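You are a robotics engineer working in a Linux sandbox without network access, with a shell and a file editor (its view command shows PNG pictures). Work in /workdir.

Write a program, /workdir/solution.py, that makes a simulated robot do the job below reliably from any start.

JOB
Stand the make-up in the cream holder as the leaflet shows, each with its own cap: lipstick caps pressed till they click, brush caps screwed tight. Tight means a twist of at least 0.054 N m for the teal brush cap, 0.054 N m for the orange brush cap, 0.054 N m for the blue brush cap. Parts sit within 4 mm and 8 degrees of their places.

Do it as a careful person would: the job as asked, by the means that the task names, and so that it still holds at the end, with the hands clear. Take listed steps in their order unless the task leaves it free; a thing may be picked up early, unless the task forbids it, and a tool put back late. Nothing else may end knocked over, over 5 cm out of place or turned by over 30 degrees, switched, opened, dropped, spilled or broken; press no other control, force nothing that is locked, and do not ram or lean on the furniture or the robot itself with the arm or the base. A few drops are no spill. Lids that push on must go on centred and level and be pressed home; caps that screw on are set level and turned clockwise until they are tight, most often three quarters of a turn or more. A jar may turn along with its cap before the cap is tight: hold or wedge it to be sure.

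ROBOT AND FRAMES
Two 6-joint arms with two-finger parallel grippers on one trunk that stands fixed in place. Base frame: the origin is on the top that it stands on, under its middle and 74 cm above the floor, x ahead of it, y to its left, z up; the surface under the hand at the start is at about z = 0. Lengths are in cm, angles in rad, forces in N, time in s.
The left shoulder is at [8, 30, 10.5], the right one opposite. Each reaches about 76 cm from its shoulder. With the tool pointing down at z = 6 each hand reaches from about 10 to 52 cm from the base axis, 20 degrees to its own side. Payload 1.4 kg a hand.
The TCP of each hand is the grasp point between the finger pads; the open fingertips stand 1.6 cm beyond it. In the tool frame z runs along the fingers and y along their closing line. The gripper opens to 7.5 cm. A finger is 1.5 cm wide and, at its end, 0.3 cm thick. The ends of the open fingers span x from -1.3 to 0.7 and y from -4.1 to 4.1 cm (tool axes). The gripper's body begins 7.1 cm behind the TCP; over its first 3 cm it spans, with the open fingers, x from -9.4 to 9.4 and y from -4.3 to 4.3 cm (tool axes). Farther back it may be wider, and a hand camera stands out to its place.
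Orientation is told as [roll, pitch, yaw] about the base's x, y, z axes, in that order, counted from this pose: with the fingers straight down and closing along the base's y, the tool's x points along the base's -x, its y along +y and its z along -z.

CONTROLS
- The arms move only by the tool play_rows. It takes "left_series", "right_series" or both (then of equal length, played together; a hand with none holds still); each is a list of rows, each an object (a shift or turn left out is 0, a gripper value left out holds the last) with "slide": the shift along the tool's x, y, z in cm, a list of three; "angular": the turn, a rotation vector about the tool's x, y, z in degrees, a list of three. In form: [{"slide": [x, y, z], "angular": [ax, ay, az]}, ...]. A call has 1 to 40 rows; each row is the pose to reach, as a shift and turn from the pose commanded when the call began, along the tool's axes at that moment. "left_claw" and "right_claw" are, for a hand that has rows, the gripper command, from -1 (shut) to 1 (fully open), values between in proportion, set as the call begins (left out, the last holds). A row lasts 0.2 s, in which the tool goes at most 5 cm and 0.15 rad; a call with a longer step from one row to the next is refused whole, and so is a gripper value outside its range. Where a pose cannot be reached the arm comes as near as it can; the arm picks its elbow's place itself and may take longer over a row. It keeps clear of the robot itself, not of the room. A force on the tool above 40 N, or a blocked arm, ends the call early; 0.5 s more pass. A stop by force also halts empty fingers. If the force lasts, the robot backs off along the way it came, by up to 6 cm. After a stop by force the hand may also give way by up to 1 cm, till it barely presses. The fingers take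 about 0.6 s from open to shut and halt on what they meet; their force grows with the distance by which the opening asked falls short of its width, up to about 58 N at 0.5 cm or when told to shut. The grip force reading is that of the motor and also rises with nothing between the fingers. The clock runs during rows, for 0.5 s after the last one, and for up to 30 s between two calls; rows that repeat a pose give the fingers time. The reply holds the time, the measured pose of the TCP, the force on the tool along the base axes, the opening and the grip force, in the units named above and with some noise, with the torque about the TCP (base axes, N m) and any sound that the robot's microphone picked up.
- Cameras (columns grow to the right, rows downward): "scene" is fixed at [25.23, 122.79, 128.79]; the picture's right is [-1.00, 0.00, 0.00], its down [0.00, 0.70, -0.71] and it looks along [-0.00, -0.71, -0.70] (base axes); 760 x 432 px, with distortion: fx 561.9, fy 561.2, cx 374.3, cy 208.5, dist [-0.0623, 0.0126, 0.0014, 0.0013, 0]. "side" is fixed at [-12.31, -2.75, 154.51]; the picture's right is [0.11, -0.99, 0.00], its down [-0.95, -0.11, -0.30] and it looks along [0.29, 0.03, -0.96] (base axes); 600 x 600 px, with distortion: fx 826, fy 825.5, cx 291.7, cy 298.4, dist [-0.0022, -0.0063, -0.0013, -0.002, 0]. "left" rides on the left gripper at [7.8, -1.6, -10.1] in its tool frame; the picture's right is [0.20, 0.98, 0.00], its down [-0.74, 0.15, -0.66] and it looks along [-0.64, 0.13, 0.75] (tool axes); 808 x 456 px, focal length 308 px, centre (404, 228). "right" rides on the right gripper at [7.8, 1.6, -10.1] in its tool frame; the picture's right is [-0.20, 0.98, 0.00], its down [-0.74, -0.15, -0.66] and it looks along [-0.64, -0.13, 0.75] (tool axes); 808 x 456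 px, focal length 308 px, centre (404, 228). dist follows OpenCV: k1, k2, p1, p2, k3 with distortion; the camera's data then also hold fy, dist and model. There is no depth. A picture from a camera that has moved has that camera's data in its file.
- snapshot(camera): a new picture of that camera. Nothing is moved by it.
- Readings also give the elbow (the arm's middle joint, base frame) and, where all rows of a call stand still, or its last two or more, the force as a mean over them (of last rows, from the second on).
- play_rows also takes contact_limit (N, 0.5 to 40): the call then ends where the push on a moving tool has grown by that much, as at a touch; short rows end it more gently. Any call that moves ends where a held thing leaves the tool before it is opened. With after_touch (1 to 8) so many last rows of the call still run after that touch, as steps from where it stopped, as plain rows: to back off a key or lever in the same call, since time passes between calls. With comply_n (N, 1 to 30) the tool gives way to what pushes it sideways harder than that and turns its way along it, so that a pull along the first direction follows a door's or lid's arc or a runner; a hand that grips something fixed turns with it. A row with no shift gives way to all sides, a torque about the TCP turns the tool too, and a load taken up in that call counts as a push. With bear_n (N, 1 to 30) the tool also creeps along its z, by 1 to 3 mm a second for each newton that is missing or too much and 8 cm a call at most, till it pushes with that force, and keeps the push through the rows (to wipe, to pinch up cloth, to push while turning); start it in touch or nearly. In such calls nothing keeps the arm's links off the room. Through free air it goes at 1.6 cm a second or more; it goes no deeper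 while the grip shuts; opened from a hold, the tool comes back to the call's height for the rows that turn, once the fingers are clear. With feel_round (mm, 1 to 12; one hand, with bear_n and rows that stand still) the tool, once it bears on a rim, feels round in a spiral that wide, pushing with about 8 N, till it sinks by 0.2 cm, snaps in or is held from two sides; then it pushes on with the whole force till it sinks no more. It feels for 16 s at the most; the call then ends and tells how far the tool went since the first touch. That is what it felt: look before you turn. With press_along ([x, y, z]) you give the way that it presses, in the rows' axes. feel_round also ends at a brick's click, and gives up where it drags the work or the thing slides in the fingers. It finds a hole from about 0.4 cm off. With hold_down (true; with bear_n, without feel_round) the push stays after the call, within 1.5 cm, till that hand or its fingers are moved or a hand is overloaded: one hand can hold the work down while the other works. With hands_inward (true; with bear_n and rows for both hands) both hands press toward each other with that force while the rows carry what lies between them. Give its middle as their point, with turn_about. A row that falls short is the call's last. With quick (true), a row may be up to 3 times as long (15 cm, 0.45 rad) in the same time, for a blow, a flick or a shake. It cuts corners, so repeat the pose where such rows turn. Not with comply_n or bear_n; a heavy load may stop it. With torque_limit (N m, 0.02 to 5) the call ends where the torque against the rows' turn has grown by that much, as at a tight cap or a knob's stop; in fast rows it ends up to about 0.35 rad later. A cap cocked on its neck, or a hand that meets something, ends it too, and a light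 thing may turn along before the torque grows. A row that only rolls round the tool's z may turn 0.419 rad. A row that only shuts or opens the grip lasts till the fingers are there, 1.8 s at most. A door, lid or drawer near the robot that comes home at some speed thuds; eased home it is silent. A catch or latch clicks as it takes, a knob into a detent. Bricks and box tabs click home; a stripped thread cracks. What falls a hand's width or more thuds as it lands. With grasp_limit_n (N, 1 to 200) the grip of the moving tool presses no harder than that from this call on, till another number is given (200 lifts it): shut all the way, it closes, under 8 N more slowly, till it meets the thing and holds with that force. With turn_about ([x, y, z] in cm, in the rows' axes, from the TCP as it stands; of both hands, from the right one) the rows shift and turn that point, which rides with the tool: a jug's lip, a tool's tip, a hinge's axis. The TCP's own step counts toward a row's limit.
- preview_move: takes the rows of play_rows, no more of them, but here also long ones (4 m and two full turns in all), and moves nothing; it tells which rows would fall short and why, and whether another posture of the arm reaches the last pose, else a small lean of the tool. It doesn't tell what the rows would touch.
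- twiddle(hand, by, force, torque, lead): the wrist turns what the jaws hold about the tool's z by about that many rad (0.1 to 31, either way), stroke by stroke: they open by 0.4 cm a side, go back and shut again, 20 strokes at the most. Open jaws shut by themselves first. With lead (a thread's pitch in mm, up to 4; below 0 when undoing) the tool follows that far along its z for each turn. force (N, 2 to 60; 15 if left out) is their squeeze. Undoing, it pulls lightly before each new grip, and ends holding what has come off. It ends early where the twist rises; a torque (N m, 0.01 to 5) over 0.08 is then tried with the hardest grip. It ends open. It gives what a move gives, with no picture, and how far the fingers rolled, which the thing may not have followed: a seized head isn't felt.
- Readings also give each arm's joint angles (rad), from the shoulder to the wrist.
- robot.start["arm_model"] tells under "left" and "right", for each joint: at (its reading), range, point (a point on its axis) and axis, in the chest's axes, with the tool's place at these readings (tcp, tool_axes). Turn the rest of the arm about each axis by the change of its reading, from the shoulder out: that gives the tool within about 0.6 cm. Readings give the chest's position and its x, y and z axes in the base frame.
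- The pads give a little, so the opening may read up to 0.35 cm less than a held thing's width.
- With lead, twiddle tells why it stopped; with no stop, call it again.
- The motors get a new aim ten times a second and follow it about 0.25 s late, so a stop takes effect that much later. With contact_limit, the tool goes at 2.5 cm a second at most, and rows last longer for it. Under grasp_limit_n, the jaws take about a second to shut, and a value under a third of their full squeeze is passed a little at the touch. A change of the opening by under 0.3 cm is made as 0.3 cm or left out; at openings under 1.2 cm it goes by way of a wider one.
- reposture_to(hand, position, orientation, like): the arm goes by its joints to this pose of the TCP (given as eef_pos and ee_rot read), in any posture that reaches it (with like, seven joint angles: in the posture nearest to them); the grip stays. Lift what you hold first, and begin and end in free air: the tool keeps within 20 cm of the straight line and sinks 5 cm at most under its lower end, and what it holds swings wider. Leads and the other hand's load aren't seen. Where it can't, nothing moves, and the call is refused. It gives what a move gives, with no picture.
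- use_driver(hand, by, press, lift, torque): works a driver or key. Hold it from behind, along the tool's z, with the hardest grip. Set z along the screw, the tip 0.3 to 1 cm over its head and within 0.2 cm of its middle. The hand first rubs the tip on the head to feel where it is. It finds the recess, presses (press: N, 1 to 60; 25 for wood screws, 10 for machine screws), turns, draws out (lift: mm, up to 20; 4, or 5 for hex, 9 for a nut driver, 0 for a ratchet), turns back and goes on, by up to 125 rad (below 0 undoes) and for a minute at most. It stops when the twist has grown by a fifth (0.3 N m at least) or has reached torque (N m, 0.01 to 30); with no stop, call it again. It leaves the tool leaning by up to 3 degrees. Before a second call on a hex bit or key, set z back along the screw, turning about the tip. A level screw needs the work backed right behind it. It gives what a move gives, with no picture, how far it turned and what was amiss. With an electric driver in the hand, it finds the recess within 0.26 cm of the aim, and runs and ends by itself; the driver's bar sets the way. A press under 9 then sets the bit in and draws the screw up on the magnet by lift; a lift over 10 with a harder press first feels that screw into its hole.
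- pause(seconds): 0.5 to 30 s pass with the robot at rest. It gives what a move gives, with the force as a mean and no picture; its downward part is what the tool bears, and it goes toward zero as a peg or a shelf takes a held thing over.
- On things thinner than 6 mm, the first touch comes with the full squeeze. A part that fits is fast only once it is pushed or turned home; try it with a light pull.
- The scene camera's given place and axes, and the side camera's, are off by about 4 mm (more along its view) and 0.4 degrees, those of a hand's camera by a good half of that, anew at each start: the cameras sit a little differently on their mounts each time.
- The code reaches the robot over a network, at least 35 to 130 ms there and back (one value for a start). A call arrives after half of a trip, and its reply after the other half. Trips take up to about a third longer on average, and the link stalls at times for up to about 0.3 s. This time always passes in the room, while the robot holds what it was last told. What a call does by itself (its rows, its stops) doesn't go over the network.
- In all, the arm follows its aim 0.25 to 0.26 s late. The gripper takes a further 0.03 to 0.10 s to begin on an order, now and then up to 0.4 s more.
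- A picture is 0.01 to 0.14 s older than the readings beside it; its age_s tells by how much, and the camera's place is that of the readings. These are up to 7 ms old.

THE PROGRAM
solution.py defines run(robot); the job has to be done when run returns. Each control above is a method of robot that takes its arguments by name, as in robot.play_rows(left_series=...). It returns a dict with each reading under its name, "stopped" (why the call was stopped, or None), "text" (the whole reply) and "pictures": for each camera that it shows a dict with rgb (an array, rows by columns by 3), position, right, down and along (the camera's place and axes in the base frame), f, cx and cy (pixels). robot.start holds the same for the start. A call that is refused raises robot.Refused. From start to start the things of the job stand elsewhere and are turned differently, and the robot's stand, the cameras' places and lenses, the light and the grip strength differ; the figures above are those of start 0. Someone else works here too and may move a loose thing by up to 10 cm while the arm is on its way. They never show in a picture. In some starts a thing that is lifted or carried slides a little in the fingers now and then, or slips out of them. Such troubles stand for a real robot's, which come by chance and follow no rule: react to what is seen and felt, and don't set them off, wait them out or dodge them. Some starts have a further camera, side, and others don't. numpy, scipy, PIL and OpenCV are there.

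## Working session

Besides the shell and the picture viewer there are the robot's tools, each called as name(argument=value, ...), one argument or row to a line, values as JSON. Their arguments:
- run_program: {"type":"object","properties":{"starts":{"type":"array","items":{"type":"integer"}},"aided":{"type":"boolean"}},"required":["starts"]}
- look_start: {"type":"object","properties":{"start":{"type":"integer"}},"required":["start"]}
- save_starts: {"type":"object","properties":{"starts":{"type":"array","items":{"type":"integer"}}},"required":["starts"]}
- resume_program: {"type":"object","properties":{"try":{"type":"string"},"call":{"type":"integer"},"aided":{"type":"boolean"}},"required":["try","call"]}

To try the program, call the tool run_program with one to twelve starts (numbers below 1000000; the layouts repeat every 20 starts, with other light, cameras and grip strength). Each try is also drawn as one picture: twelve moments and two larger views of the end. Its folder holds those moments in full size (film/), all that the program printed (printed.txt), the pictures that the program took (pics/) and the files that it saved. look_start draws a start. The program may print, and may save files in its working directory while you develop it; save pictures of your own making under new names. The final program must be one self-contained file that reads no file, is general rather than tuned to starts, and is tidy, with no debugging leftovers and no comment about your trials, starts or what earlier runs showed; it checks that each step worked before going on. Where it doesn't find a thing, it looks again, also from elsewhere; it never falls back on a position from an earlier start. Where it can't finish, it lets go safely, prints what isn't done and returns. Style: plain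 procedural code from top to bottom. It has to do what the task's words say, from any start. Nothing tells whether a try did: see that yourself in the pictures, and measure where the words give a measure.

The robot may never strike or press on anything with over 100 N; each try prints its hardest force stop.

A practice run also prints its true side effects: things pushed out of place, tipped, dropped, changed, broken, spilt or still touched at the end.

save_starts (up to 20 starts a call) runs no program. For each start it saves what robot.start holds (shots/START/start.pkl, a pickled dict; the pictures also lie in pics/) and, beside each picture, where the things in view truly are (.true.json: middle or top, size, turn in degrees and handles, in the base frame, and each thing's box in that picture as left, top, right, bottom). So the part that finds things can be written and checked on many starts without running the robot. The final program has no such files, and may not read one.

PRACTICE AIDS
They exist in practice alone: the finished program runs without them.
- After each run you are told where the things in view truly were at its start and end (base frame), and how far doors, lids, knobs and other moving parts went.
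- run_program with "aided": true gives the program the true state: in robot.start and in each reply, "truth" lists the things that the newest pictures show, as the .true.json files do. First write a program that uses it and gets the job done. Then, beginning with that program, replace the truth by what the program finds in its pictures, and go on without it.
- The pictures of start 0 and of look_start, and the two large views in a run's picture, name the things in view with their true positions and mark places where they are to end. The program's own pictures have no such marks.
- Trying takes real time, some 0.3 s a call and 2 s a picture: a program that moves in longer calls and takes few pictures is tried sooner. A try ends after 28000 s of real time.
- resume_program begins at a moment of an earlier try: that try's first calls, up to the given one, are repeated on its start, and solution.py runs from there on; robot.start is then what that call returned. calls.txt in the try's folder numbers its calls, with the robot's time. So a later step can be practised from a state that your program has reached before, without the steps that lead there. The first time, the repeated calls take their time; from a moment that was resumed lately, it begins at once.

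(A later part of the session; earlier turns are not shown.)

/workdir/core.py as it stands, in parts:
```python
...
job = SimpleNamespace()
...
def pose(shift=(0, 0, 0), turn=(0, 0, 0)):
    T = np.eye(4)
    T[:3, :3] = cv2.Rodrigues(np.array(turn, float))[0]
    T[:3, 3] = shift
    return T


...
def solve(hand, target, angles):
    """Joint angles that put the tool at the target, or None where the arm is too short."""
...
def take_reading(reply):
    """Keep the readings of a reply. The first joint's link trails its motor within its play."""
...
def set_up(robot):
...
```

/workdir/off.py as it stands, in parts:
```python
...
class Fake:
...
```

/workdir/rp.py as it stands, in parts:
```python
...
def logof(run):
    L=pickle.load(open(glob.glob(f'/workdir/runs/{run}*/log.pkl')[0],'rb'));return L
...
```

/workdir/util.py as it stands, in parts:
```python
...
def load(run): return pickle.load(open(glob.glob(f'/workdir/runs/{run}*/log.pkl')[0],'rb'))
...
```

```bash
cd /workdir && cat x1.py dbg.py rp.py build.py; cat t15.py; ls runs
```

```text
def felt(hand):
    r=job.reply; return np.array(r[hand+'_wrist_force']), np.array(r[hand+'_torque']), r[hand+'_gripper_width'], r[hand+'_gripper_force']
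def offs(t):
    owner, seat, _ = seat_of(t); T=inverse(where(owner)) @ where(t.name)
    return (T[:3,3]-seat[:3,3]).round(2), round(lean_of(T)/DEG,1)
def run(robot):
    prepare(robot)
    for n in ('teal bottle','blue bottle','red lipstick'):
        stand(job.things[n])
    park('left')
    h='right'
    for n in ('teal brush cap','blue brush cap'):
        t=job.things[n]
        pick(h,t); aim=bring(h,t)
        glide(h,aim(1.4),pace=0.5,contact_limit=8); steer(h,lambda:aim(1.4),apply(inverse(where(h))@where(n),[0,0,0]),0.06)
        note('down',glide(h,aim(-0.4),pace=0.3,contact_limit=6),felt(h)); look(h); note('at',offs(t))
        if n[0]=='t':
            let_go(h,t)
            P=where(n)[:3,3]+t.pinch*UP; hd=bearing(h,P)
            glide(h,tool_at(P,hd,0),pace=1); steer(h,lambda:tool_at(where(n)[:3,3]+t.pinch*UP,hd,0),PINCH,0.08)
            for k in range(2):
                take_reading(robot.twiddle(hand=h,by=12,force=15,torque=0.075,lead=2)); note('tw',felt(h)); look(h); note('at',offs(t),yaw_of(where('holder'))/DEG)
        else:
            for stroke in range(5):
                c=where(n)[:3,3]; T0=where(h)
                for k in range(1,5):
                    glide(h,pose(c,-k*22*DEG*UP)@pose(-c)@T0)
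                    note('turn',stroke,k,felt(h),where(h)[2,3].round(2))
                look(h); note('at',offs(t),yaw_of(where('holder'))/DEG)
                set_opening(h,2.9); put(t,'blue bottle',inverse(where('blue bottle'))@where(n),[.05,.05,.2,.02,.02,.001])
                glide(h,T0); look(h); note('open at',offs(t)); 
                set_opening(h,0); put(t,h,inverse(where(h))@where(n),[.05,.05,.1,.02,.02,.001])
            let_go(h,t)
        glide(h,raised(where(h),4))
    t=job.things['red lipstick cap']
    pick(h,t); aim=bring(h,t)
    glide(h,aim(3.1),pace=0.5,contact_limit=8); steer(h,lambda:aim(3.1),apply(inverse(where(h))@where(t.name),[0,0,0]),0.06)
    note('down',glide(h,aim(0.5),pace=0.3,contact_limit=8),felt(h)); look(h); note('at',offs(t))
    for k in range(9):
        glide(h,raised(where(h),-0.25)); note('press',felt(h),offs(t))
    look(h); note('at',offs(t))
    let_go(h,t)
    park(h)


import pickle as _pickle, traceback as _tb, time as _time
np.set_printoptions(linewidth=220, suppress=True, precision=3)
_notes = []
def note(*a):
    _notes.append(f'[{len(getattr(job.robot,"log",[]))-1}] ' + ' '.join(str(x) for x in a))
class _Log:
    def __init__(s, robot):
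        s.r = robot; s.start = robot.start; s.Refused = robot.Refused; s.log = [('start', {}, robot.start)]
    def __getattr__(s, n):
        def f(**k):
            o = getattr(s.r, n)(**k)
            c = dict(o)
            if c.get('pictures'): c['pictures'] = {h: dict(p, rgb=cv2.imencode('.png', p['rgb'])[1]) for h, p in c['pictures'].items()}
            s.log.append((n, k, c))
            if n != 'snapshot':
                extra = [l for l in o['text'].split('\n') if not l.startswith(('t:', 'left_', 'right_', 'chest', 'right joints', 'left joints'))]
                if extra or o.get('stopped'): note('REPLY', n, o.get('stopped'), extra)
            return o
        return f
_look = look
def look(hand, wanted=()):
    T = where(hand); v = _look(hand, wanted); d = difference(T, where(hand))
    note('   look', hand[0], d[:3].round(2), (d[3:] / DEG).round(1), ' '.join(f'{t.name[:2]}{t.kind[:3]}:{t.match:.2f}' for t in known() if t.match is not None))
    if getattr(job, 'hook', None): job.hook(v)
    return v
_run = run
def run(robot):
    R = _Log(robot)
    try:
        _run(R)
    except Exception:
        print(_tb.format_exc()[-900:]); note(_tb.format_exc())
    finally:
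        if type(robot).__name__ != 'Replay':
            _pickle.dump(R.log, open('log.pkl', 'wb')); open('notes.txt', 'w').write('\n'.join(_notes) + '\n')
"""Replay a logged run offline: python rp.py RUN call call ... -> overlays in v/a.png"""
import sys,glob,pickle,importlib.util,cv2,numpy as np
from util import sheet
def logof(run):
    L=pickle.load(open(glob.glob(f'/workdir/runs/{run}*/log.pkl')[0],'rb'));return L
def dec(o):
    o=dict(o)
    if o.get('pictures'): o['pictures']={h:dict(p,rgb=cv2.imdecode(p['rgb'],1) if p['rgb'].ndim<3 else p['rgb']) for h,p in o['pictures'].items()}
    return o
class Done(BaseException): pass
class Replay:
    Refused=ValueError
    def __init__(s,L,last=1e9): s.L=L;s.i=0;s.start=L[0][2];s.last=last
    def __getattr__(s,n):
        def f(**k):
            s.i+=1
            if s.i>=len(s.L) or s.i>s.last: raise Done
            if s.L[s.i][0]!=n: print('diverged at',s.i,n,s.L[s.i][0]);raise Done
            return dec(s.L[s.i][2])
        return f
def module(path):
    sp=importlib.util.spec_from_file_location('sol',path);m=importlib.util.module_from_spec(sp);sp.loader.exec_module(m);return m
def overlay(m,view,g=1.7,s=2):
    o=cv2.resize(np.clip(view.rgb*g,0,255).astype('uint8'),None,fx=s,fy=s,interpolation=cv2.INTER_CUBIC)
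    B=m.screens(view.hand)
    for t in m.known():
        T=m.inverse(m.camera(view.hand))@m.where(t.name);rows,col,sh=m.visible(view,t,T,B)
        if len(rows)<3: continue
        px,n=m.draw(view,T,rows);e,f=m.find_edges(view,px,n,col,2)
        for u,ok in zip(px,f&(abs(((e-px)*n).sum(1))<1)):
            cv2.circle(o,tuple((((u+.5)*s-.5)*8).round().astype(int)),6,(0,255,0) if ok else (255,0,0),-1,cv2.LINE_AA,3)
    return o
if __name__=='__main__':
    run=sys.argv[1];want=[int(a) for a in sys.argv[2:] if a.isdigit()];full='full' in sys.argv
    m=module('solution.py' if 'new' in sys.argv else glob.glob(f'runs/{run}*/solution.py')[0]);R=Replay(logof(run),max(want));ims=[]
    def hook(v):
        if R.i in want:
            o=overlay(m,v,s=1.15) if full else overlay(m,v,s=2)[:620,500:1120].copy()
            cv2.putText(o,str(R.i),(5,25),0,.8,(255,255,0),2);ims.append(o)
    m.job.hook=hook
    try: m.run(R)
    except Done: pass
    if 'notes' in sys.argv: print('\n'.join(m._notes))
    sheet(ims,2 if full else 3,'v/a.png')
import glob,sys
core=''.join(open(f).read() for f in sorted(glob.glob('/workdir/src/[0-9]_*.py')))
open('/workdir/core.py','w').write(core)
extra=''.join(open(f).read() for f in sys.argv[1:])
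open('/workdir/solution.py','w').write(core+extra)
from rp import *
from off import *
L=logof('009')
print({k:v for k,v in L[144][2].items() if not k.startswith(('left','chest')) and k!='text'});print(L[144][2]['text'][-500:]);print([L[i][2]['t'] for i in range(141,148)])
R=Fake(L[0][2]);set_up(R)
h='right';a=job.arms[h];take_reading(L[251][2]);lag=np.zeros(6)
for i in range(253,262):
    n,k,o=L[i];q0=a.angles;T0=a.read;r=k[h+'_series'][-1]
    qc=solve(h,T0@pose(r['slide'],np.radians(r['angular'])),q0);take_reading(o);lag+=qc-a.angles
    J=forward(h,a.angles)[1];tau=J.T@np.r_[np.array(o[h+'_wrist_force'])/100,o[h+'_torque']]
    print(i,np.degrees(lag).round(2),tau.round(2),o[h+'_wrist_force'])
for i in (71,):
    h='left';a=job.arms[h];take_reading(L[69][2]);n,k,o=L[i];q0=a.angles;T0=a.read;r=k[h+'_series'][-1]
    qc=solve(h,T0@pose(r['slide'],np.radians(r['angular'])),q0);take_reading(o);J=forward(h,a.angles)[1];print(np.degrees(qc-a.angles).round(2),(J.T@np.r_[np.array(o[h+'_wrist_force'])/100,o[h+'_torque']]).round(2))
002_start8
004_start0
005_start4
005_start5
005_start6
005_start9
006_start4
006_start6
007_start4
008_start4
009_start4
```

```bash
cd /workdir && sed -i "s/;print(\[L\[i\]\[2\]\['t'\] for i in range(141,148)\])//" t15.py && python t15.py; cat off.py util.py; grep -n "REPLY" runs/009_start4/notes.txt | cut -c1-300
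```

```text
{'stopped': None, 't': 304.1, 'right_eef_pos': [33.06, 3.54, 6.23], 'right_ee_rot': [0.03, -0.012, -1.246], 'right_wrist_force': [0.2, 0.3, 1.1], 'right_mean force': [0.39, 0.44, 0.17], 'right_torque': [0.01, -0.01, 0.01], 'right_gripper_width': 7.49, 'right_gripper_force': 0.1, 'right_joint angles': [0.812, 0.532, 0.0, 1.396, 1.194, 1.595, 2.058], 'right_elbow': [16.6, -18.81, 33.33], 'fingers rolled': 1.763, 'strokes': 5, 'pictures': {}}
1]
left_elbow: [3.3, 29.99, 36.51]
right_eef_pos: [33.06, 3.54, 6.23]
right_ee_rot: [0.03, -0.012, -1.246]
right_wrist_force: [0.2, 0.3, 1.1]
right_mean force: [0.39, 0.44, 0.17]
right_torque: [0.01, -0.01, 0.01]
right_gripper_width: 7.49
right_gripper_force: 0.1
right_joint angles: [0.812, 0.532, 0.0, 1.396, 1.194, 1.595, 2.058]
right_elbow: [16.6, -18.81, 33.33]
chest position: [0.01, -0.01, 10.49]
chest axes: [[1.0, 0.0, 0.0], [0.0, 1.0, 0.0], [0.0, 0.0, 1.0]]
fingers rolled: 1.763
strokes: 5
253 [-0.02 -0.08  0.28 -0.2   0.01  0.12] [-0.03 -0.09 -0.22 -0.17 -0.02  0.04] [0.4, 0.6, 0.2]
254 [-0.07 -0.01  0.17 -0.16  0.01  0.09] [ 0.17 -0.09 -0.18 -0.12 -0.08  0.04] [-0.1, 0.7, 0.2]
255 [-0.05 -0.02  0.49 -0.46  0.01  0.16] [ 0.18 -0.77 -0.68 -0.15 -0.08  0.03] [0.1, 1.0, 2.1]
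256 [-0.07 -0.    0.98 -0.97  0.01  0.11] [ 0.11 -2.28 -2.02 -0.47 -0.03 -0.01] [1.3, 2.3, 6.1]
257 [-0.09  0.52  0.75 -0.87  0.02  0.13] [-0.32 -1.54 -1.31 -0.27  0.13 -0.02] [1.5, 0.8, 4.1]
258 [-0.07  0.52  1.28 -1.39  0.02  0.15] [ 0.1  -2.4  -1.88 -0.23 -0.01  0.01] [0.7, 1.5, 6.5]
259 [-0.09  1.18  0.88 -1.15  0.02  0.12] [ 0.21 -2.11 -1.57 -0.12 -0.03  0.01] [0.1, 1.1, 5.7]
260 [-0.12  1.34  1.17 -1.48  0.03  0.11] [ 0.13 -2.72 -2.27 -0.41 -0.02 -0.02] [1.1, 2.1, 7.3]
261 [-0.15  1.44  1.6  -1.89  0.03  0.11] [ 0.49 -2.5  -1.83 -0.11 -0.2   0.07] [-0.5, 1.6, 6.8]
[ 0.04  1.35  1.4  -1.87 -0.04  0.06] [-0.29 -3.89 -3.03 -0.94  0.09 -0.08]
from util import *
import core; from core import *
np.set_printoptions(linewidth=220,suppress=True,precision=3)
NAMES={'holder':'cream make-up holder','teal bottle':'teal nail varnish','blue bottle':'blue nail varnish','orange bottle':'orange lip gloss'}
class Fake:
    def __init__(s,start): s.start=start
    def snapshot(s,camera): return s.next
def overlay(view,g=1.7,s=2):
    o=cv2.resize(np.clip(view.rgb*g,0,255).astype('uint8'),None,fx=s,fy=s,interpolation=cv2.INTER_CUBIC)
    B=screens(view.hand)
    for t in known():
        T=inverse(camera(view.hand))@where(t.name);rows,col,sh=visible(view,t,T,B)
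        if len(rows)<3: continue
        px,n=draw(view,T,rows);e,f=find_edges(view,px,n,col,2)
        for u,ok in zip(px,f&(abs(((e-px)*n).sum(1))<1)):
            cv2.circle(o,tuple((((u+.5)*s-.5)*8).round().astype(int)),6,(0,255,0) if ok else (255,0,0),-1,cv2.LINE_AA,3)
    return o
def seed(th):
    for n,t in job.things.items():
        k=th.get(NAMES.get(n,n))
        if k is None: continue
        z={'holder':0,'brush':5}.get(t.kind,.4);sq=t.kind in('holder','bottle')
        put(t,'base',pose([*k['centre'][:2],z],np.radians(k['yaw'])*UP),[.03,.03,.01,.001,.001,.005 if sq else .001])
import json,glob,pickle,os,cv2,numpy as np
def truth(i):
    th={}
    for f in glob.glob(f'/workdir/shots/{i}/pics/*.true.json'):
        for t in json.load(open(f))['things']: th[t['name']]=t
    return th
def start(i): return pickle.load(open(f'/workdir/shots/{i}/start.pkl','rb'))
def proj(p,X):
    X=np.atleast_2d(X)-p['position']
    x=X@p['right']/(X@p['along']); y=X@p['down']/(X@p['along'])
    if 'dist' in p:
        k1,k2,p1,p2,k3=p['dist']; r=x*x+y*y; g=1+k1*r+k2*r*r+k3*r**3
        x,y=x*g+2*p1*x*y+p2*(r+2*x*x), y*g+p1*(r+2*y*y)+2*p2*x*y
    return np.stack([p['cx']+p['f']*x,p['cy']+p.get('fy',p['f'])*y],-1)
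def ortho(p,z,x0=5,x1=70,y0=-50,y1=45,s=6):
    xs=np.arange(x1,x0,-1/s); ys=np.arange(y1,y0,-1/s)
    X,Y=np.meshgrid(xs,ys,indexing='ij')
    uv=proj(p,np.stack([X.ravel(),Y.ravel(),np.full(X.size,z)],-1)).reshape(*X.shape,2).astype('float32')
    return cv2.remap(p['rgb'],uv[...,0],uv[...,1],cv2.INTER_CUBIC)
def sheet(ims,n,fn,rgb=True):
    H=max(i.shape[0] for i in ims);W=max(i.shape[1] for i in ims)
    ims=[np.pad(i,((0,H-i.shape[0]),(0,W-i.shape[1]),(0,0))) for i in ims]
    while len(ims)%n: ims.append(np.zeros_like(ims[0]))
    o=np.vstack([np.hstack(ims[k:k+n]) for k in range(0,len(ims),n)])
    cv2.imwrite(fn,o[...,::-1] if rgb else o)
def load(run): return pickle.load(open(glob.glob(f'/workdir/runs/{run}*/log.pkl')[0],'rb'))
def pics(L): return [(k['camera'],list(o['pictures'].values())[0]) for n,k,o in L if n=='snapshot']
def crop(im,x,y,w,h,s,g=1.6):
    return cv2.resize(np.clip(im[max(y,0):y+h,max(x,0):x+w]*float(g),0,255).astype('uint8'),None,fx=s,fy=s,interpolation=cv2.INTER_CUBIC)
116:[130] REPLY play_rows stopped in row 4 (right hand): the force on the tool changed by as much as was asked; the commanded pose now lies on the row's line, as far along as the tool got ["stopped in row 4 (right hand): the force on the tool changed by as much as was asked; the commanded pose now l
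126:[138] REPLY play_rows None ['right hand out of reach, approached as far as the arm can: row 4 (row 4: joint 4 at its end (1 is at the shoulder); short by 0.3 cm and 0.017 rad)']
129:[140] REPLY play_rows None ['right hand out of reach, approached as far as the arm can: row 1 (row 1: joint 4 at its end (1 is at the shoulder); short by 0.3 cm and 0.0 rad)']
132:[142] REPLY play_rows None ['right hand out of reach, approached as far as the arm can: row 1 (row 1: joint 4 at its end (1 is at the shoulder); short by 0.3 cm and 0.0 rad)']
135:[144] REPLY twiddle None ['fingers rolled: 1.763', 'strokes: 5']
139:[146] REPLY twiddle None ['fingers rolled: 0.192', 'strokes: 3']
167:[173] REPLY play_rows stopped in row 5 (right hand): the force on the tool changed by as much as was asked; the commanded pose now lies on the row's line, as far along as the tool got ["stopped in row 5 (right hand): the force on the tool changed by as much as was asked; the commanded pose now l
```

```bash
cd /workdir && ls runs/009_start4 runs/009_start4/film start0/pics; sed -n 135,150p runs/009_start4/calls.txt | cut -c1-200; python -c "
import json;print(json.dumps(json.load(open('shots/4/pics/000_scene.true.json')))[:3000])" 2>/dev/null || ls shots/4 shots/4/pics
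```

```text
runs/009_start4:
calls.txt
film
film.png
log.pkl
notes.txt
pics
printed.txt
solution.py

runs/009_start4/film:
00_0s.png
01_17s.png
02_38s.png
03_67s.png
04_90s.png
05_109s.png
06_133s.png
07_160s.png
08_190s.png
09_422s.png
10_497s.png
11_570s.png

start0/pics:
000_left.json
000_left.png
000_right.json
000_right.png
000_scene.json
000_scene.png
000_side.json
000_side.png
135 185.3 s snapshot
136 186.9 s play_rows
137 187.0 s snapshot
138 189.1 s play_rows
139 189.2 s snapshot
140 190.4 s play_rows
141 190.5 s snapshot
142 191.7 s play_rows
143 191.8 s snapshot
144 304.1 s twiddle
145 304.2 s snapshot
146 380.2 s twiddle
147 380.2 s snapshot
148 382.2 s play_rows
149 389.1 s play_rows
150 389.2 s snapshot
{"time_s": 0.0, "things": [{"name": "cream make-up holder", "centre": [32.1, -2.5, 1.5], "size": [16.5, 10.5, 3.0], "yaw": -73.0, "tilt": 0, "foot_top_z": [0.0, 3.0], "box": [306, 174, 371, 255]}, {"name": "red lipstick", "centre": [29.1, 13.5, 3.6], "size": [2.0, 2.0, 6.3], "yaw": -89.0, "tilt": 0, "foot_top_z": [0.4, 6.7], "box": [352, 275, 361, 286]}, {"name": "pink lipstick", "centre": [28.8, 24.3, 3.6], "size": [2.0, 2.0, 6.3], "yaw": -89.0, "tilt": 0, "foot_top_z": [0.4, 6.7], "box": [357, 324, 367, 333]}, {"name": "purple lipstick", "centre": [28.9, 18.9, 3.6], "size": [2.0, 2.0, 6.3], "yaw": -89.0, "tilt": 0, "foot_top_z": [0.4, 6.7], "box": [355, 299, 364, 309]}, {"name": "teal nail varnish", "centre": [37.9, 19.1, 2.6], "size": [2.8, 2.8, 4.4], "yaw": -99.0, "tilt": 0, "foot_top_z": [0.4, 4.8], "box": [312, 302, 326, 316]}, {"name": "orange lip gloss", "centre": [38.1, 13.7, 3.7], "size": [1.9, 1.9, 6.6], "yaw": -87.0, "tilt": 0, "foot_top_z": [0.4, 7.0], "box": [311, 279, 323, 291]}, {"name": "blue nail varnish", "centre": [37.8, 24.5, 2.6], "size":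 [2.8, 2.8, 4.4], "yaw": -75.0, "tilt": 0, "foot_top_z": [0.4, 4.8], "box": [313, 325, 330, 342]}, {"name": "red lipstick cap", "centre": [27.9, -24.1, 2.5], "size": [2.0, 2.0, 4.2], "yaw": 91.0, "tilt": 0, "foot_top_z": [0.4, 4.6], "box": [344, 119, 354, 133]}, {"name": "pink lipstick cap", "centre": [28.0, -29.5, 2.5], "size": [2.0, 2.0, 4.2], "yaw": 91.0, "tilt": 0, "foot_top_z": [0.4, 4.6], "box": [343, 98, 351, 113]}, {"name": "purple lipstick cap", "centre": [27.9, -18.7, 2.5], "size": [2.0, 2.0, 4.2], "yaw": 91.0, "tilt": 0, "foot_top_z": [0.4, 4.6], "box": [346, 140, 355, 154]}, {"name": "teal brush cap", "centre": [37.0, -29.4, 5.7], "size": [1.9, 1.9, 5.5], "yaw": 91.0, "tilt": 0, "foot_top_z": [2.9, 8.4], "box": [304, 95, 314, 109]}, {"name": "orange brush cap", "centre": [36.9, -18.6, 4.6], "size": [1.9, 1.9, 7.7], "yaw": 91.0, "tilt": 0, "foot_top_z": [0.7, 8.4], "box": [308, 138, 317, 150]}, {"name": "blue brush cap", "centre": [36.9, -24.0, 5.7], "size": [1.9, 1.9, 5.5], "yaw": 91.0, "tilt": 0, "foot_top_z": [2.9, 8.4], "box": [306, 116, 315, 129]}, {"name": "grey cap tray", "centre": [32.4, -24.0, 2.5], "size": [20.0, 22.0, 5.0], "yaw": -89.0, "tilt": 0, "foot_top_z": [0.0, 5.0], "box": [285, 89, 379, 174]}, {"name": "blue make-up tray", "centre": [33.4, 19.0, 0.7], "size": [20.0, 22.0, 1.3], "yaw": -89.0, "tilt": 0, "foot_top_z": [0.0, 1.3], "box": [288, 259, 391, 345]}, {"name": "white laundry basket", "centre": [29.3, 44.2, 3.0], "size": [27.0, 25.0, 6.0], "yaw": 0.0, "tilt": 0, "foot_top_z": [0.0, 6.0], "box": [300, 360, 433, 439]}]}
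```

View /workdir/runs/009_start4/film.png

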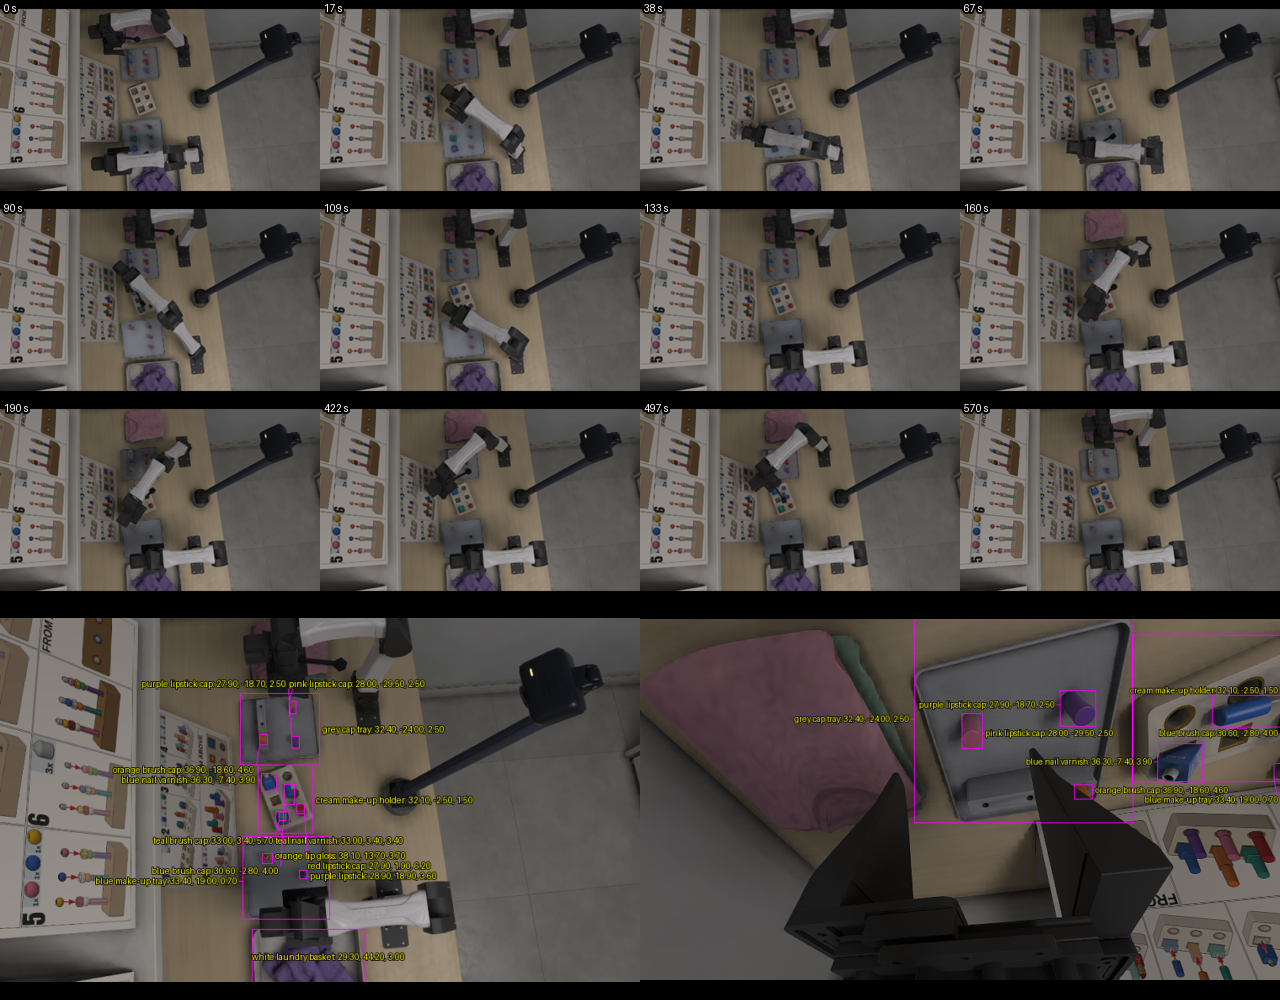

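```bash
cd /workdir && sed -n 100,150p runs/009_start4/notes.txt | cut -c1-220
```

```text
[115]    look r [-0.06  0.04 -0.05] [0.  0.1 0. ] hohol:0.86 tebot:0.92 tebru:0.90 blbot:0.00 relip:0.68 pilip:0.84 pulip:0.72
[115] steer [ 0.25 -0.22  0.29] 0.5
[117]    look r [ 0.06 -0.05  0.01] [-0.  -0.  -0.1] hohol:0.87 tebot:0.96 tebru:0.90 blbot:0.00 orbot:0.91 relip:0.73 pilip:0.80 pulip:0.69
[117] steer [ 0.11 -0.08 -0.21] 0.3
[119]    look r [ 0.1  -0.09 -0.  ] [-0.   0.  -0.2] hohol:0.86 tebot:0.94 tebru:0.90 blbot:0.00 orbot:0.84 relip:0.73 pilip:0.84 pulip:0.68
[119] steer [-0.06  0.11  0.22] 0.3
[121]    look r [-0.02  0.03  0.01] [0.1 0.  0.1] hohol:0.86 tebot:0.96 tebru:0.93 blbot:0.00 orbot:0.93 relip:0.75 pilip:0.84 pulip:0.66
[121] steer [ 0.01 -0.   -0.04] 0.2
[123]    look r [-0.02 -0.01 -0.04] [-0.1  0.1  0. ] hohol:0.88 tebot:0.95 tebru:0.76 blbot:0.00 relip:0.69 pilip:0.85 pulip:0.66
[123] steer [0.05 0.04 0.31] 0.5
[125]    look r [-0.1   0.09  0.03] [0.1 0.  0.2] hohol:0.87 tebot:0.89 tebru:0.86 blbot:0.00 relip:0.70 pilip:0.81 pulip:0.65
[125] steer [-0.02 -0.08 -0.17] 0.5
[127]    look r [0.01 0.   0.01] [ 0. -0.  0.] hohol:0.87 tebot:0.94 tebru:0.83 blbot:0.00 relip:0.73 pilip:0.84 pulip:0.70
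[127] steer [ 0.08  0.03 -0.23] 0.2
[129]    look r [ 0.08 -0.06  0.01] [ 0.  -0.  -0.1] hohol:0.87 tebot:0.92 tebru:0.80 blbot:0.00 relip:0.73 pilip:0.79 pulip:0.66
[129] steer [-0.07 -0.02 -0.03] 0.2
[130] REPLY play_rows stopped in row 4 (right hand): the force on the tool changed by as much as was asked; the commanded pose now lies on the row's line, as far along as the tool got ["stopped in row 4 (right hand): the
[130] down stopped in row 4 (right hand): the force on the tool changed by as much as was asked; the commanded pose now lies on the row's line, as far along as the tool got (array([ 0.1, -0.3,  0.4]), array([-0.02,  0.02
[131]    look r [-0.02 -0.02 -0.02] [-0.1  0.   0. ] hohol:0.87 tebot:0.89 tebru:0.80 blbot:0.00 relip:0.75 pilip:0.79 pulip:0.70
[131] at (array([0.01, 0.06, 1.22]), np.float64(0.2))
[131] release at [0.01 0.06 1.22] 0.2
[133]    look r [0.01 0.01 0.01] [ 0. -0. -0.] hohol:0.87 tebot:0.89 tebru:0.55 blbot:0.00 relip:0.75 pilip:0.82 pulip:0.68
[135]    look r [0.01 0.01 0.01] [ 0. -0. -0.] hohol:0.87 tebot:0.86 tebru:0.62 blbot:0.00 relip:0.71 pilip:0.81 pulip:0.71
[135] seated [ 0.01 -0.01  0.14] [-0.2  0.2  0. ]
[137]    look r [-0.01  0.04 -0.01] [ 0. -0. -0.] hohol:0.89 tebot:0.93 tebru:0.64 blbot:0.00 relip:0.76 pilip:0.84 pulip:0.73
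[137] steer [-0.09 -0.01 -0.2 ] 3.8
[138] REPLY play_rows None ['right hand out of reach, approached as far as the arm can: row 4 (row 4: joint 4 at its end (1 is at the shoulder); short by 0.3 cm and 0.017 rad)']
[139]    look r [ 0.03  0.02 -0.01] [ 0.  -0.1 -0. ] hohol:0.88 tebot:0.86 tebru:0.51 blbot:0.00 relip:0.78 pilip:0.84 pulip:0.67
[139] steer [0.01 0.18 0.38] 0.3
[140] REPLY play_rows None ['right hand out of reach, approached as far as the arm can: row 1 (row 1: joint 4 at its end (1 is at the shoulder); short by 0.3 cm and 0.0 rad)']
[141]    look r [-0.    0.01 -0.02] [-0.  0. -0.] hohol:0.87 tebot:0.88 tebru:0.53 blbot:0.00 relip:0.77 pilip:0.84 pulip:0.64
[141] steer [0.02 0.18 0.35] 0.3
[142] REPLY play_rows None ['right hand out of reach, approached as far as the arm can: row 1 (row 1: joint 4 at its end (1 is at the shoulder); short by 0.3 cm and 0.0 rad)']
[143]    look r [ 0.02 -0.06 -0.03] [-0.1  0.  -0. ] hohol:0.89 tebot:0.82 tebru:0.53 blbot:0.00 relip:0.75 pilip:0.84 pulip:0.70
[143] steer [-0.06  0.09 -0.02] 0.7
[144] REPLY twiddle None ['fingers rolled: 1.763', 'strokes: 5']
[144] tw (array([0.2, 0.3, 1.1]), array([ 0.01, -0.01,  0.01]), 7.49, 0.1)
[145]    look r [0.16 0.14 0.17] [-0.2 -0.3 -0. ] hohol:0.84 tebot:0.97 tebru:0.47 blbot:0.46 relip:0.94
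[145] at (array([ 0.04, -0.06, -0.05]), np.float64(1.3)) -73.26603472260241
[146] REPLY twiddle None ['fingers rolled: 0.192', 'strokes: 3']
[146] tw (array([ 0.9, -0.1,  0.5]), array([-0.01,  0.01,  0.01]), 7.5, 0.1)
[147]    look r [-0.03  0.01  0.02] [0.1 0.1 0. ] hohol:0.88 tebot:0.74 tebru:0.50 relip:1.00
[147] at (array([ 0.11, -0.12, -0.11]), np.float64(1.9)) -73.25618406248306
[148] grasp blue brush cap [ 0.1 11.2  8. ]
[150]    look r [0.1  0.17 0.25] [ 0.3 -0.5  0. ] blbot:0.00 blbru:0.77 orbru:0.81
[152]    look r [ 0.   -0.05  0.04] [ 0.  -0.1 -0.1] blbot:0.00 blbru:0.84 orbru:0.84
[152] steer [ 0.04 -0.02 -0.17] 0.4
[153] down None
[154]    look r [ 0.01  0.02 -0.02] [ 0.  -0.1  0. ] blbot:0.00 blbru:0.75 orbru:0.81
[154] steer [0.03 0.04 0.1 ] 0.4
[155] grip 1.79 20.4
```

```bash
cd /workdir && cat > t16.py <<'E'
from rp import *
from off import *
L=logof('009')
R=Fake(L[0][2]);set_up(R)
h='right';a=job.arms[h]
print(a.axes, a.points, a.limits)
take_reading(L[249][2])
for i in range(250,262):
    n,k,o=L[i]
    if n!='play_rows': continue
    q0=a.angles;T0=a.read;r=k[h+'_series'][-1]
    qc=solve(h,T0@pose(r['slide'],np.radians(r['angular'])),q0);take_reading(o)
    print(i,np.round(r['slide'],2),np.round(r['angular'],2),'dqc',np.degrees(qc-q0).round(2),'dq',np.degrees(a.angles-q0).round(2),o[h+'_eef_pos'],o[h+'_wrist_force'],o[h+'_torque'],o.get(h+'_mean force'))
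E
python t16.py
```

```text
[[ 0.     0.     1.   ]
 [-0.007  1.     0.   ]
 [-0.007  1.     0.   ]
 [-0.007  1.     0.   ]
 [-0.999 -0.007  0.039]
 [-0.039  0.004 -0.999]] [[  6.01 -30.01   6.4 ]
 [  8.01 -29.99  10.49]
 [ 19.89 -29.91  34.07]
 [ 45.07 -29.74  35.58]
 [ 48.73 -29.71  28.03]
 [ 44.65 -29.73  24.66]] [[-2.583  3.019]
 [-1.536  2.059]
 [ 0.035  3.054]
 [-1.536  1.536]
 [ 0.035  3.107]
 [-2.059  2.059]]
251 [ 0.18 -0.02  2.65] [ 0.1  -0.02  0.08] dqc [-0.09 -0.26  6.46 -6.21  0.09 -0.01] dq [ 0.1  -0.22  6.22 -6.    0.3   0.1 ] [28.11, 1.9, 8.68] [-0.4, 1.1, 0.2] [-0.04, 0.04, 0.0] None
253 [ 0.02 -0.09  0.25] [0.01 0.   0.14] dqc [-0.14  0.01  0.56 -0.56  0.   -0.  ] dq [-0.12  0.09  0.28 -0.37 -0.01 -0.12] [28.2, 1.88, 8.5] [0.4, 0.6, 0.2] [0.01, 0.02, -0.04] None
254 [ 0.02 -0.01  0.25] [0.   0.   0.02] dqc [-0.02  0.01  0.55 -0.56  0.   -0.  ] dq [ 0.03 -0.06  0.66 -0.6   0.    0.03] [28.17, 1.87, 8.25] [-0.1, 0.7, 0.2] [0.0, 0.0, -0.02] None
255 [ 0.02 -0.02  0.25] [0.   0.   0.05] dqc [-0.05  0.02  0.54 -0.56  0.   -0.  ] dq [-0.07  0.03  0.22 -0.26 -0.01 -0.07] [28.22, 1.85, 8.13] [0.1, 1.0, 2.1] [-0.01, 0.02, -0.01] None
256 [0.02 0.02 0.25] [-0.   -0.   -0.02] dqc [ 0.02  0.02  0.54 -0.56 -0.    0.  ] dq [ 0.05  0.    0.04 -0.04  0.    0.05] [28.19, 1.87, 8.11] [1.3, 2.3, 6.1] [-0.01, 0.04, 0.01] None
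257 [ 0.02 -0.01  0.25] [0.   0.   0.03] dqc [-0.03  0.02  0.53 -0.56  0.   -0.  ] dq [-0.01 -0.5   0.77 -0.66 -0.01 -0.01] [28.18, 1.84, 8.1] [1.5, 0.8, 4.1] [0.01, 0.03, -0.02] None
258 [0.02 0.   0.25] [0.   0.   0.01] dqc [-0.01  0.02  0.53 -0.55 -0.   -0.  ] dq [-0.02  0.03  0.   -0.03 -0.   -0.02] [28.2, 1.84, 8.08] [0.7, 1.5, 6.5] [-0.02, 0.02, -0.01] None
259 [0.02 0.02 0.25] [-0.   -0.   -0.01] dqc [ 0.01  0.02  0.53 -0.55 -0.   -0.  ] dq [ 0.03 -0.64  0.93 -0.8  -0.01  0.03] [28.16, 1.82, 8.09] [0.1, 1.1, 5.7] [-0.02, -0.02, 0.0] None
260 [ 0.02 -0.    0.25] [0.   0.   0.02] dqc [-0.02  0.03  0.53 -0.55 -0.   -0.  ] dq [ 0.01 -0.13  0.24 -0.22 -0.    0.01] [28.15, 1.82, 8.07] [1.1, 2.1, 7.3] [-0.01, 0.03, 0.02] None
261 [ 0.02 -0.01  0.25] [0.   0.   0.03] dqc [-0.03  0.03  0.52 -0.55  0.   -0.  ] dq [ 0.   -0.07  0.09 -0.14 -0.    0.  ] [28.16, 1.84, 8.07] [-0.5, 1.6, 6.8] [-0.01, 0.03, -0.02] None
```

```bash
cd /workdir && sed -n 38,72p runs/009_start4/notes.txt | cut -c1-200; python rp.py 009 56 60 64 68 70 72 2>&1 | tail -3
```

```text
[52]    look l [0.05 0.   0.03] [-0.1 -0.   0. ] blbot:0.85 orbot:0.55
[52] steer [-0.1   0.07 -0.17] 0.6
[53] down None
[54]    look l [ 0.    0.02 -0.01] [-0.2 -0.1  0. ] blbot:0.80 orbot:0.68
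[54] steer [-0.04 -0.11  0.06] 0.4
[56]    look l [-0.01 -0.03 -0.01] [-0.1 -0.  -0. ] blbot:0.85 orbot:0.72
[56] steer [ 0.03 -0.06  0.18] 0.4
[57] grip 2.75 19.1
[58]    look l [-0.    0.   -0.01] [-0. -0.  0.] blbot:0.79 orbot:0.73
[60]    look l [ 0.02 -0.01  0.01] [-0. -0.  0.] blbot:0.79 orbot:0.73
[60] in hand [-0.04 -0.02  0.01] [-0.5 -0.1  0.1]
[62]    look l [-0.04  0.23 -0.75] [1.5 0.3 0.1] hohol:0.97 blbot:0.76 relid:0.68 pilid:0.92 pulid:0.89
[64]    look l [ 0.06  0.04 -0.04] [ 0.  -0.1  0. ] hohol:0.98 blbot:0.78 relid:0.71 pilid:0.90 pulid:0.92
[64] steer [0.16 0.05 0.63] 1.3
[66]    look l [0.04 0.01 0.03] [-0.  -0.1  0.1] hohol:0.98 blbot:0.80 relid:0.70 pilid:0.94 pulid:0.88
[66] steer [-0.03 -0.1  -0.06] 0.2
[68]    look l [-0.01 -0.02  0.03] [-0.  -0.1 -0.1] hohol:1.00 blbot:0.79 relid:0.74 pilid:0.92 pulid:0.89
[68] steer [-0.12  0.03 -0.39] 0.4
[70]    look l [-0.07 -0.03 -0.02] [ 0.   0.  -0.1] hohol:0.98 blbot:0.81 relid:0.68 pilid:0.88 pulid:0.89
[70] steer [-0.05 -0.04  0.05] 0.1
[71] insert None
[72]    look l [ 0.01 -0.03  0.02] [-0.  -0.1 -0. ] hohol:0.92 blbot:0.67 relid:0.72 pilid:0.88 pulid:0.89
[72] release at [-0.04  0.03  1.61] 0.9
[74]    look l [ 0.01 -0.01  0.  ] [-0.  0.  0.] hohol:0.87 blbot:0.00 orbru:1.00 relid:0.74 pilid:1.00 pulid:0.89
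[76]    look l [-0.    0.04 -0.02] [0.1 0.  0. ] hohol:0.79 blbot:0.00 orbru:1.00 relid:0.68 pilid:0.91 pulid:0.88
[76] seated [0. 0. 0.] [0. 0. 0.]
[76] grasp red lipstick [  0.  -34.9   4. ]
[78]    look l [ 0.16 -0.23  0.3 ] [-0.6 -0.4  0.2] hohol:0.86 tebot:0.94 tebru:0.98 blbot:0.00 blbru:1.00 orbru:0.90 relip:0.87 relid:0.77 pilip:0.83 pilid:1.00 pulip:0.83 pulid:0.81
[80]    look l [-0.02 -0.01 -0.  ] [-0.1 -0.  -0.1] hohol:0.84 tebru:1.00 blbot:0.45 blbru:1.00 orbru:0.93 relip:0.90 relid:0.70 pilip:0.83 pulip:0.81 pulid:0.86
[80] steer [ 0.11 -0.   -0.08] 0.3
[81] down None
[82]    look l [0.05 0.02 0.  ] [ 0.  -0.1 -0.1] hohol:0.86 tebru:0.96 blbru:1.00 orbru:0.97 relip:0.94 pilip:0.70 pulip:0.82 pulid:0.88
[82] steer [ 0.02  0.02 -0.19] 0.4
[83] grip 1.5 17.3
[84]    look l [0.04 0.03 0.  ] [ 0.  -0.   0.1] hohol:0.80 tebot:0.88 tebru:0.91 blbru:1.00 orbru:0.87 relip:0.87 pilip:0.69 pulip:0.79 pulid:0.92
```

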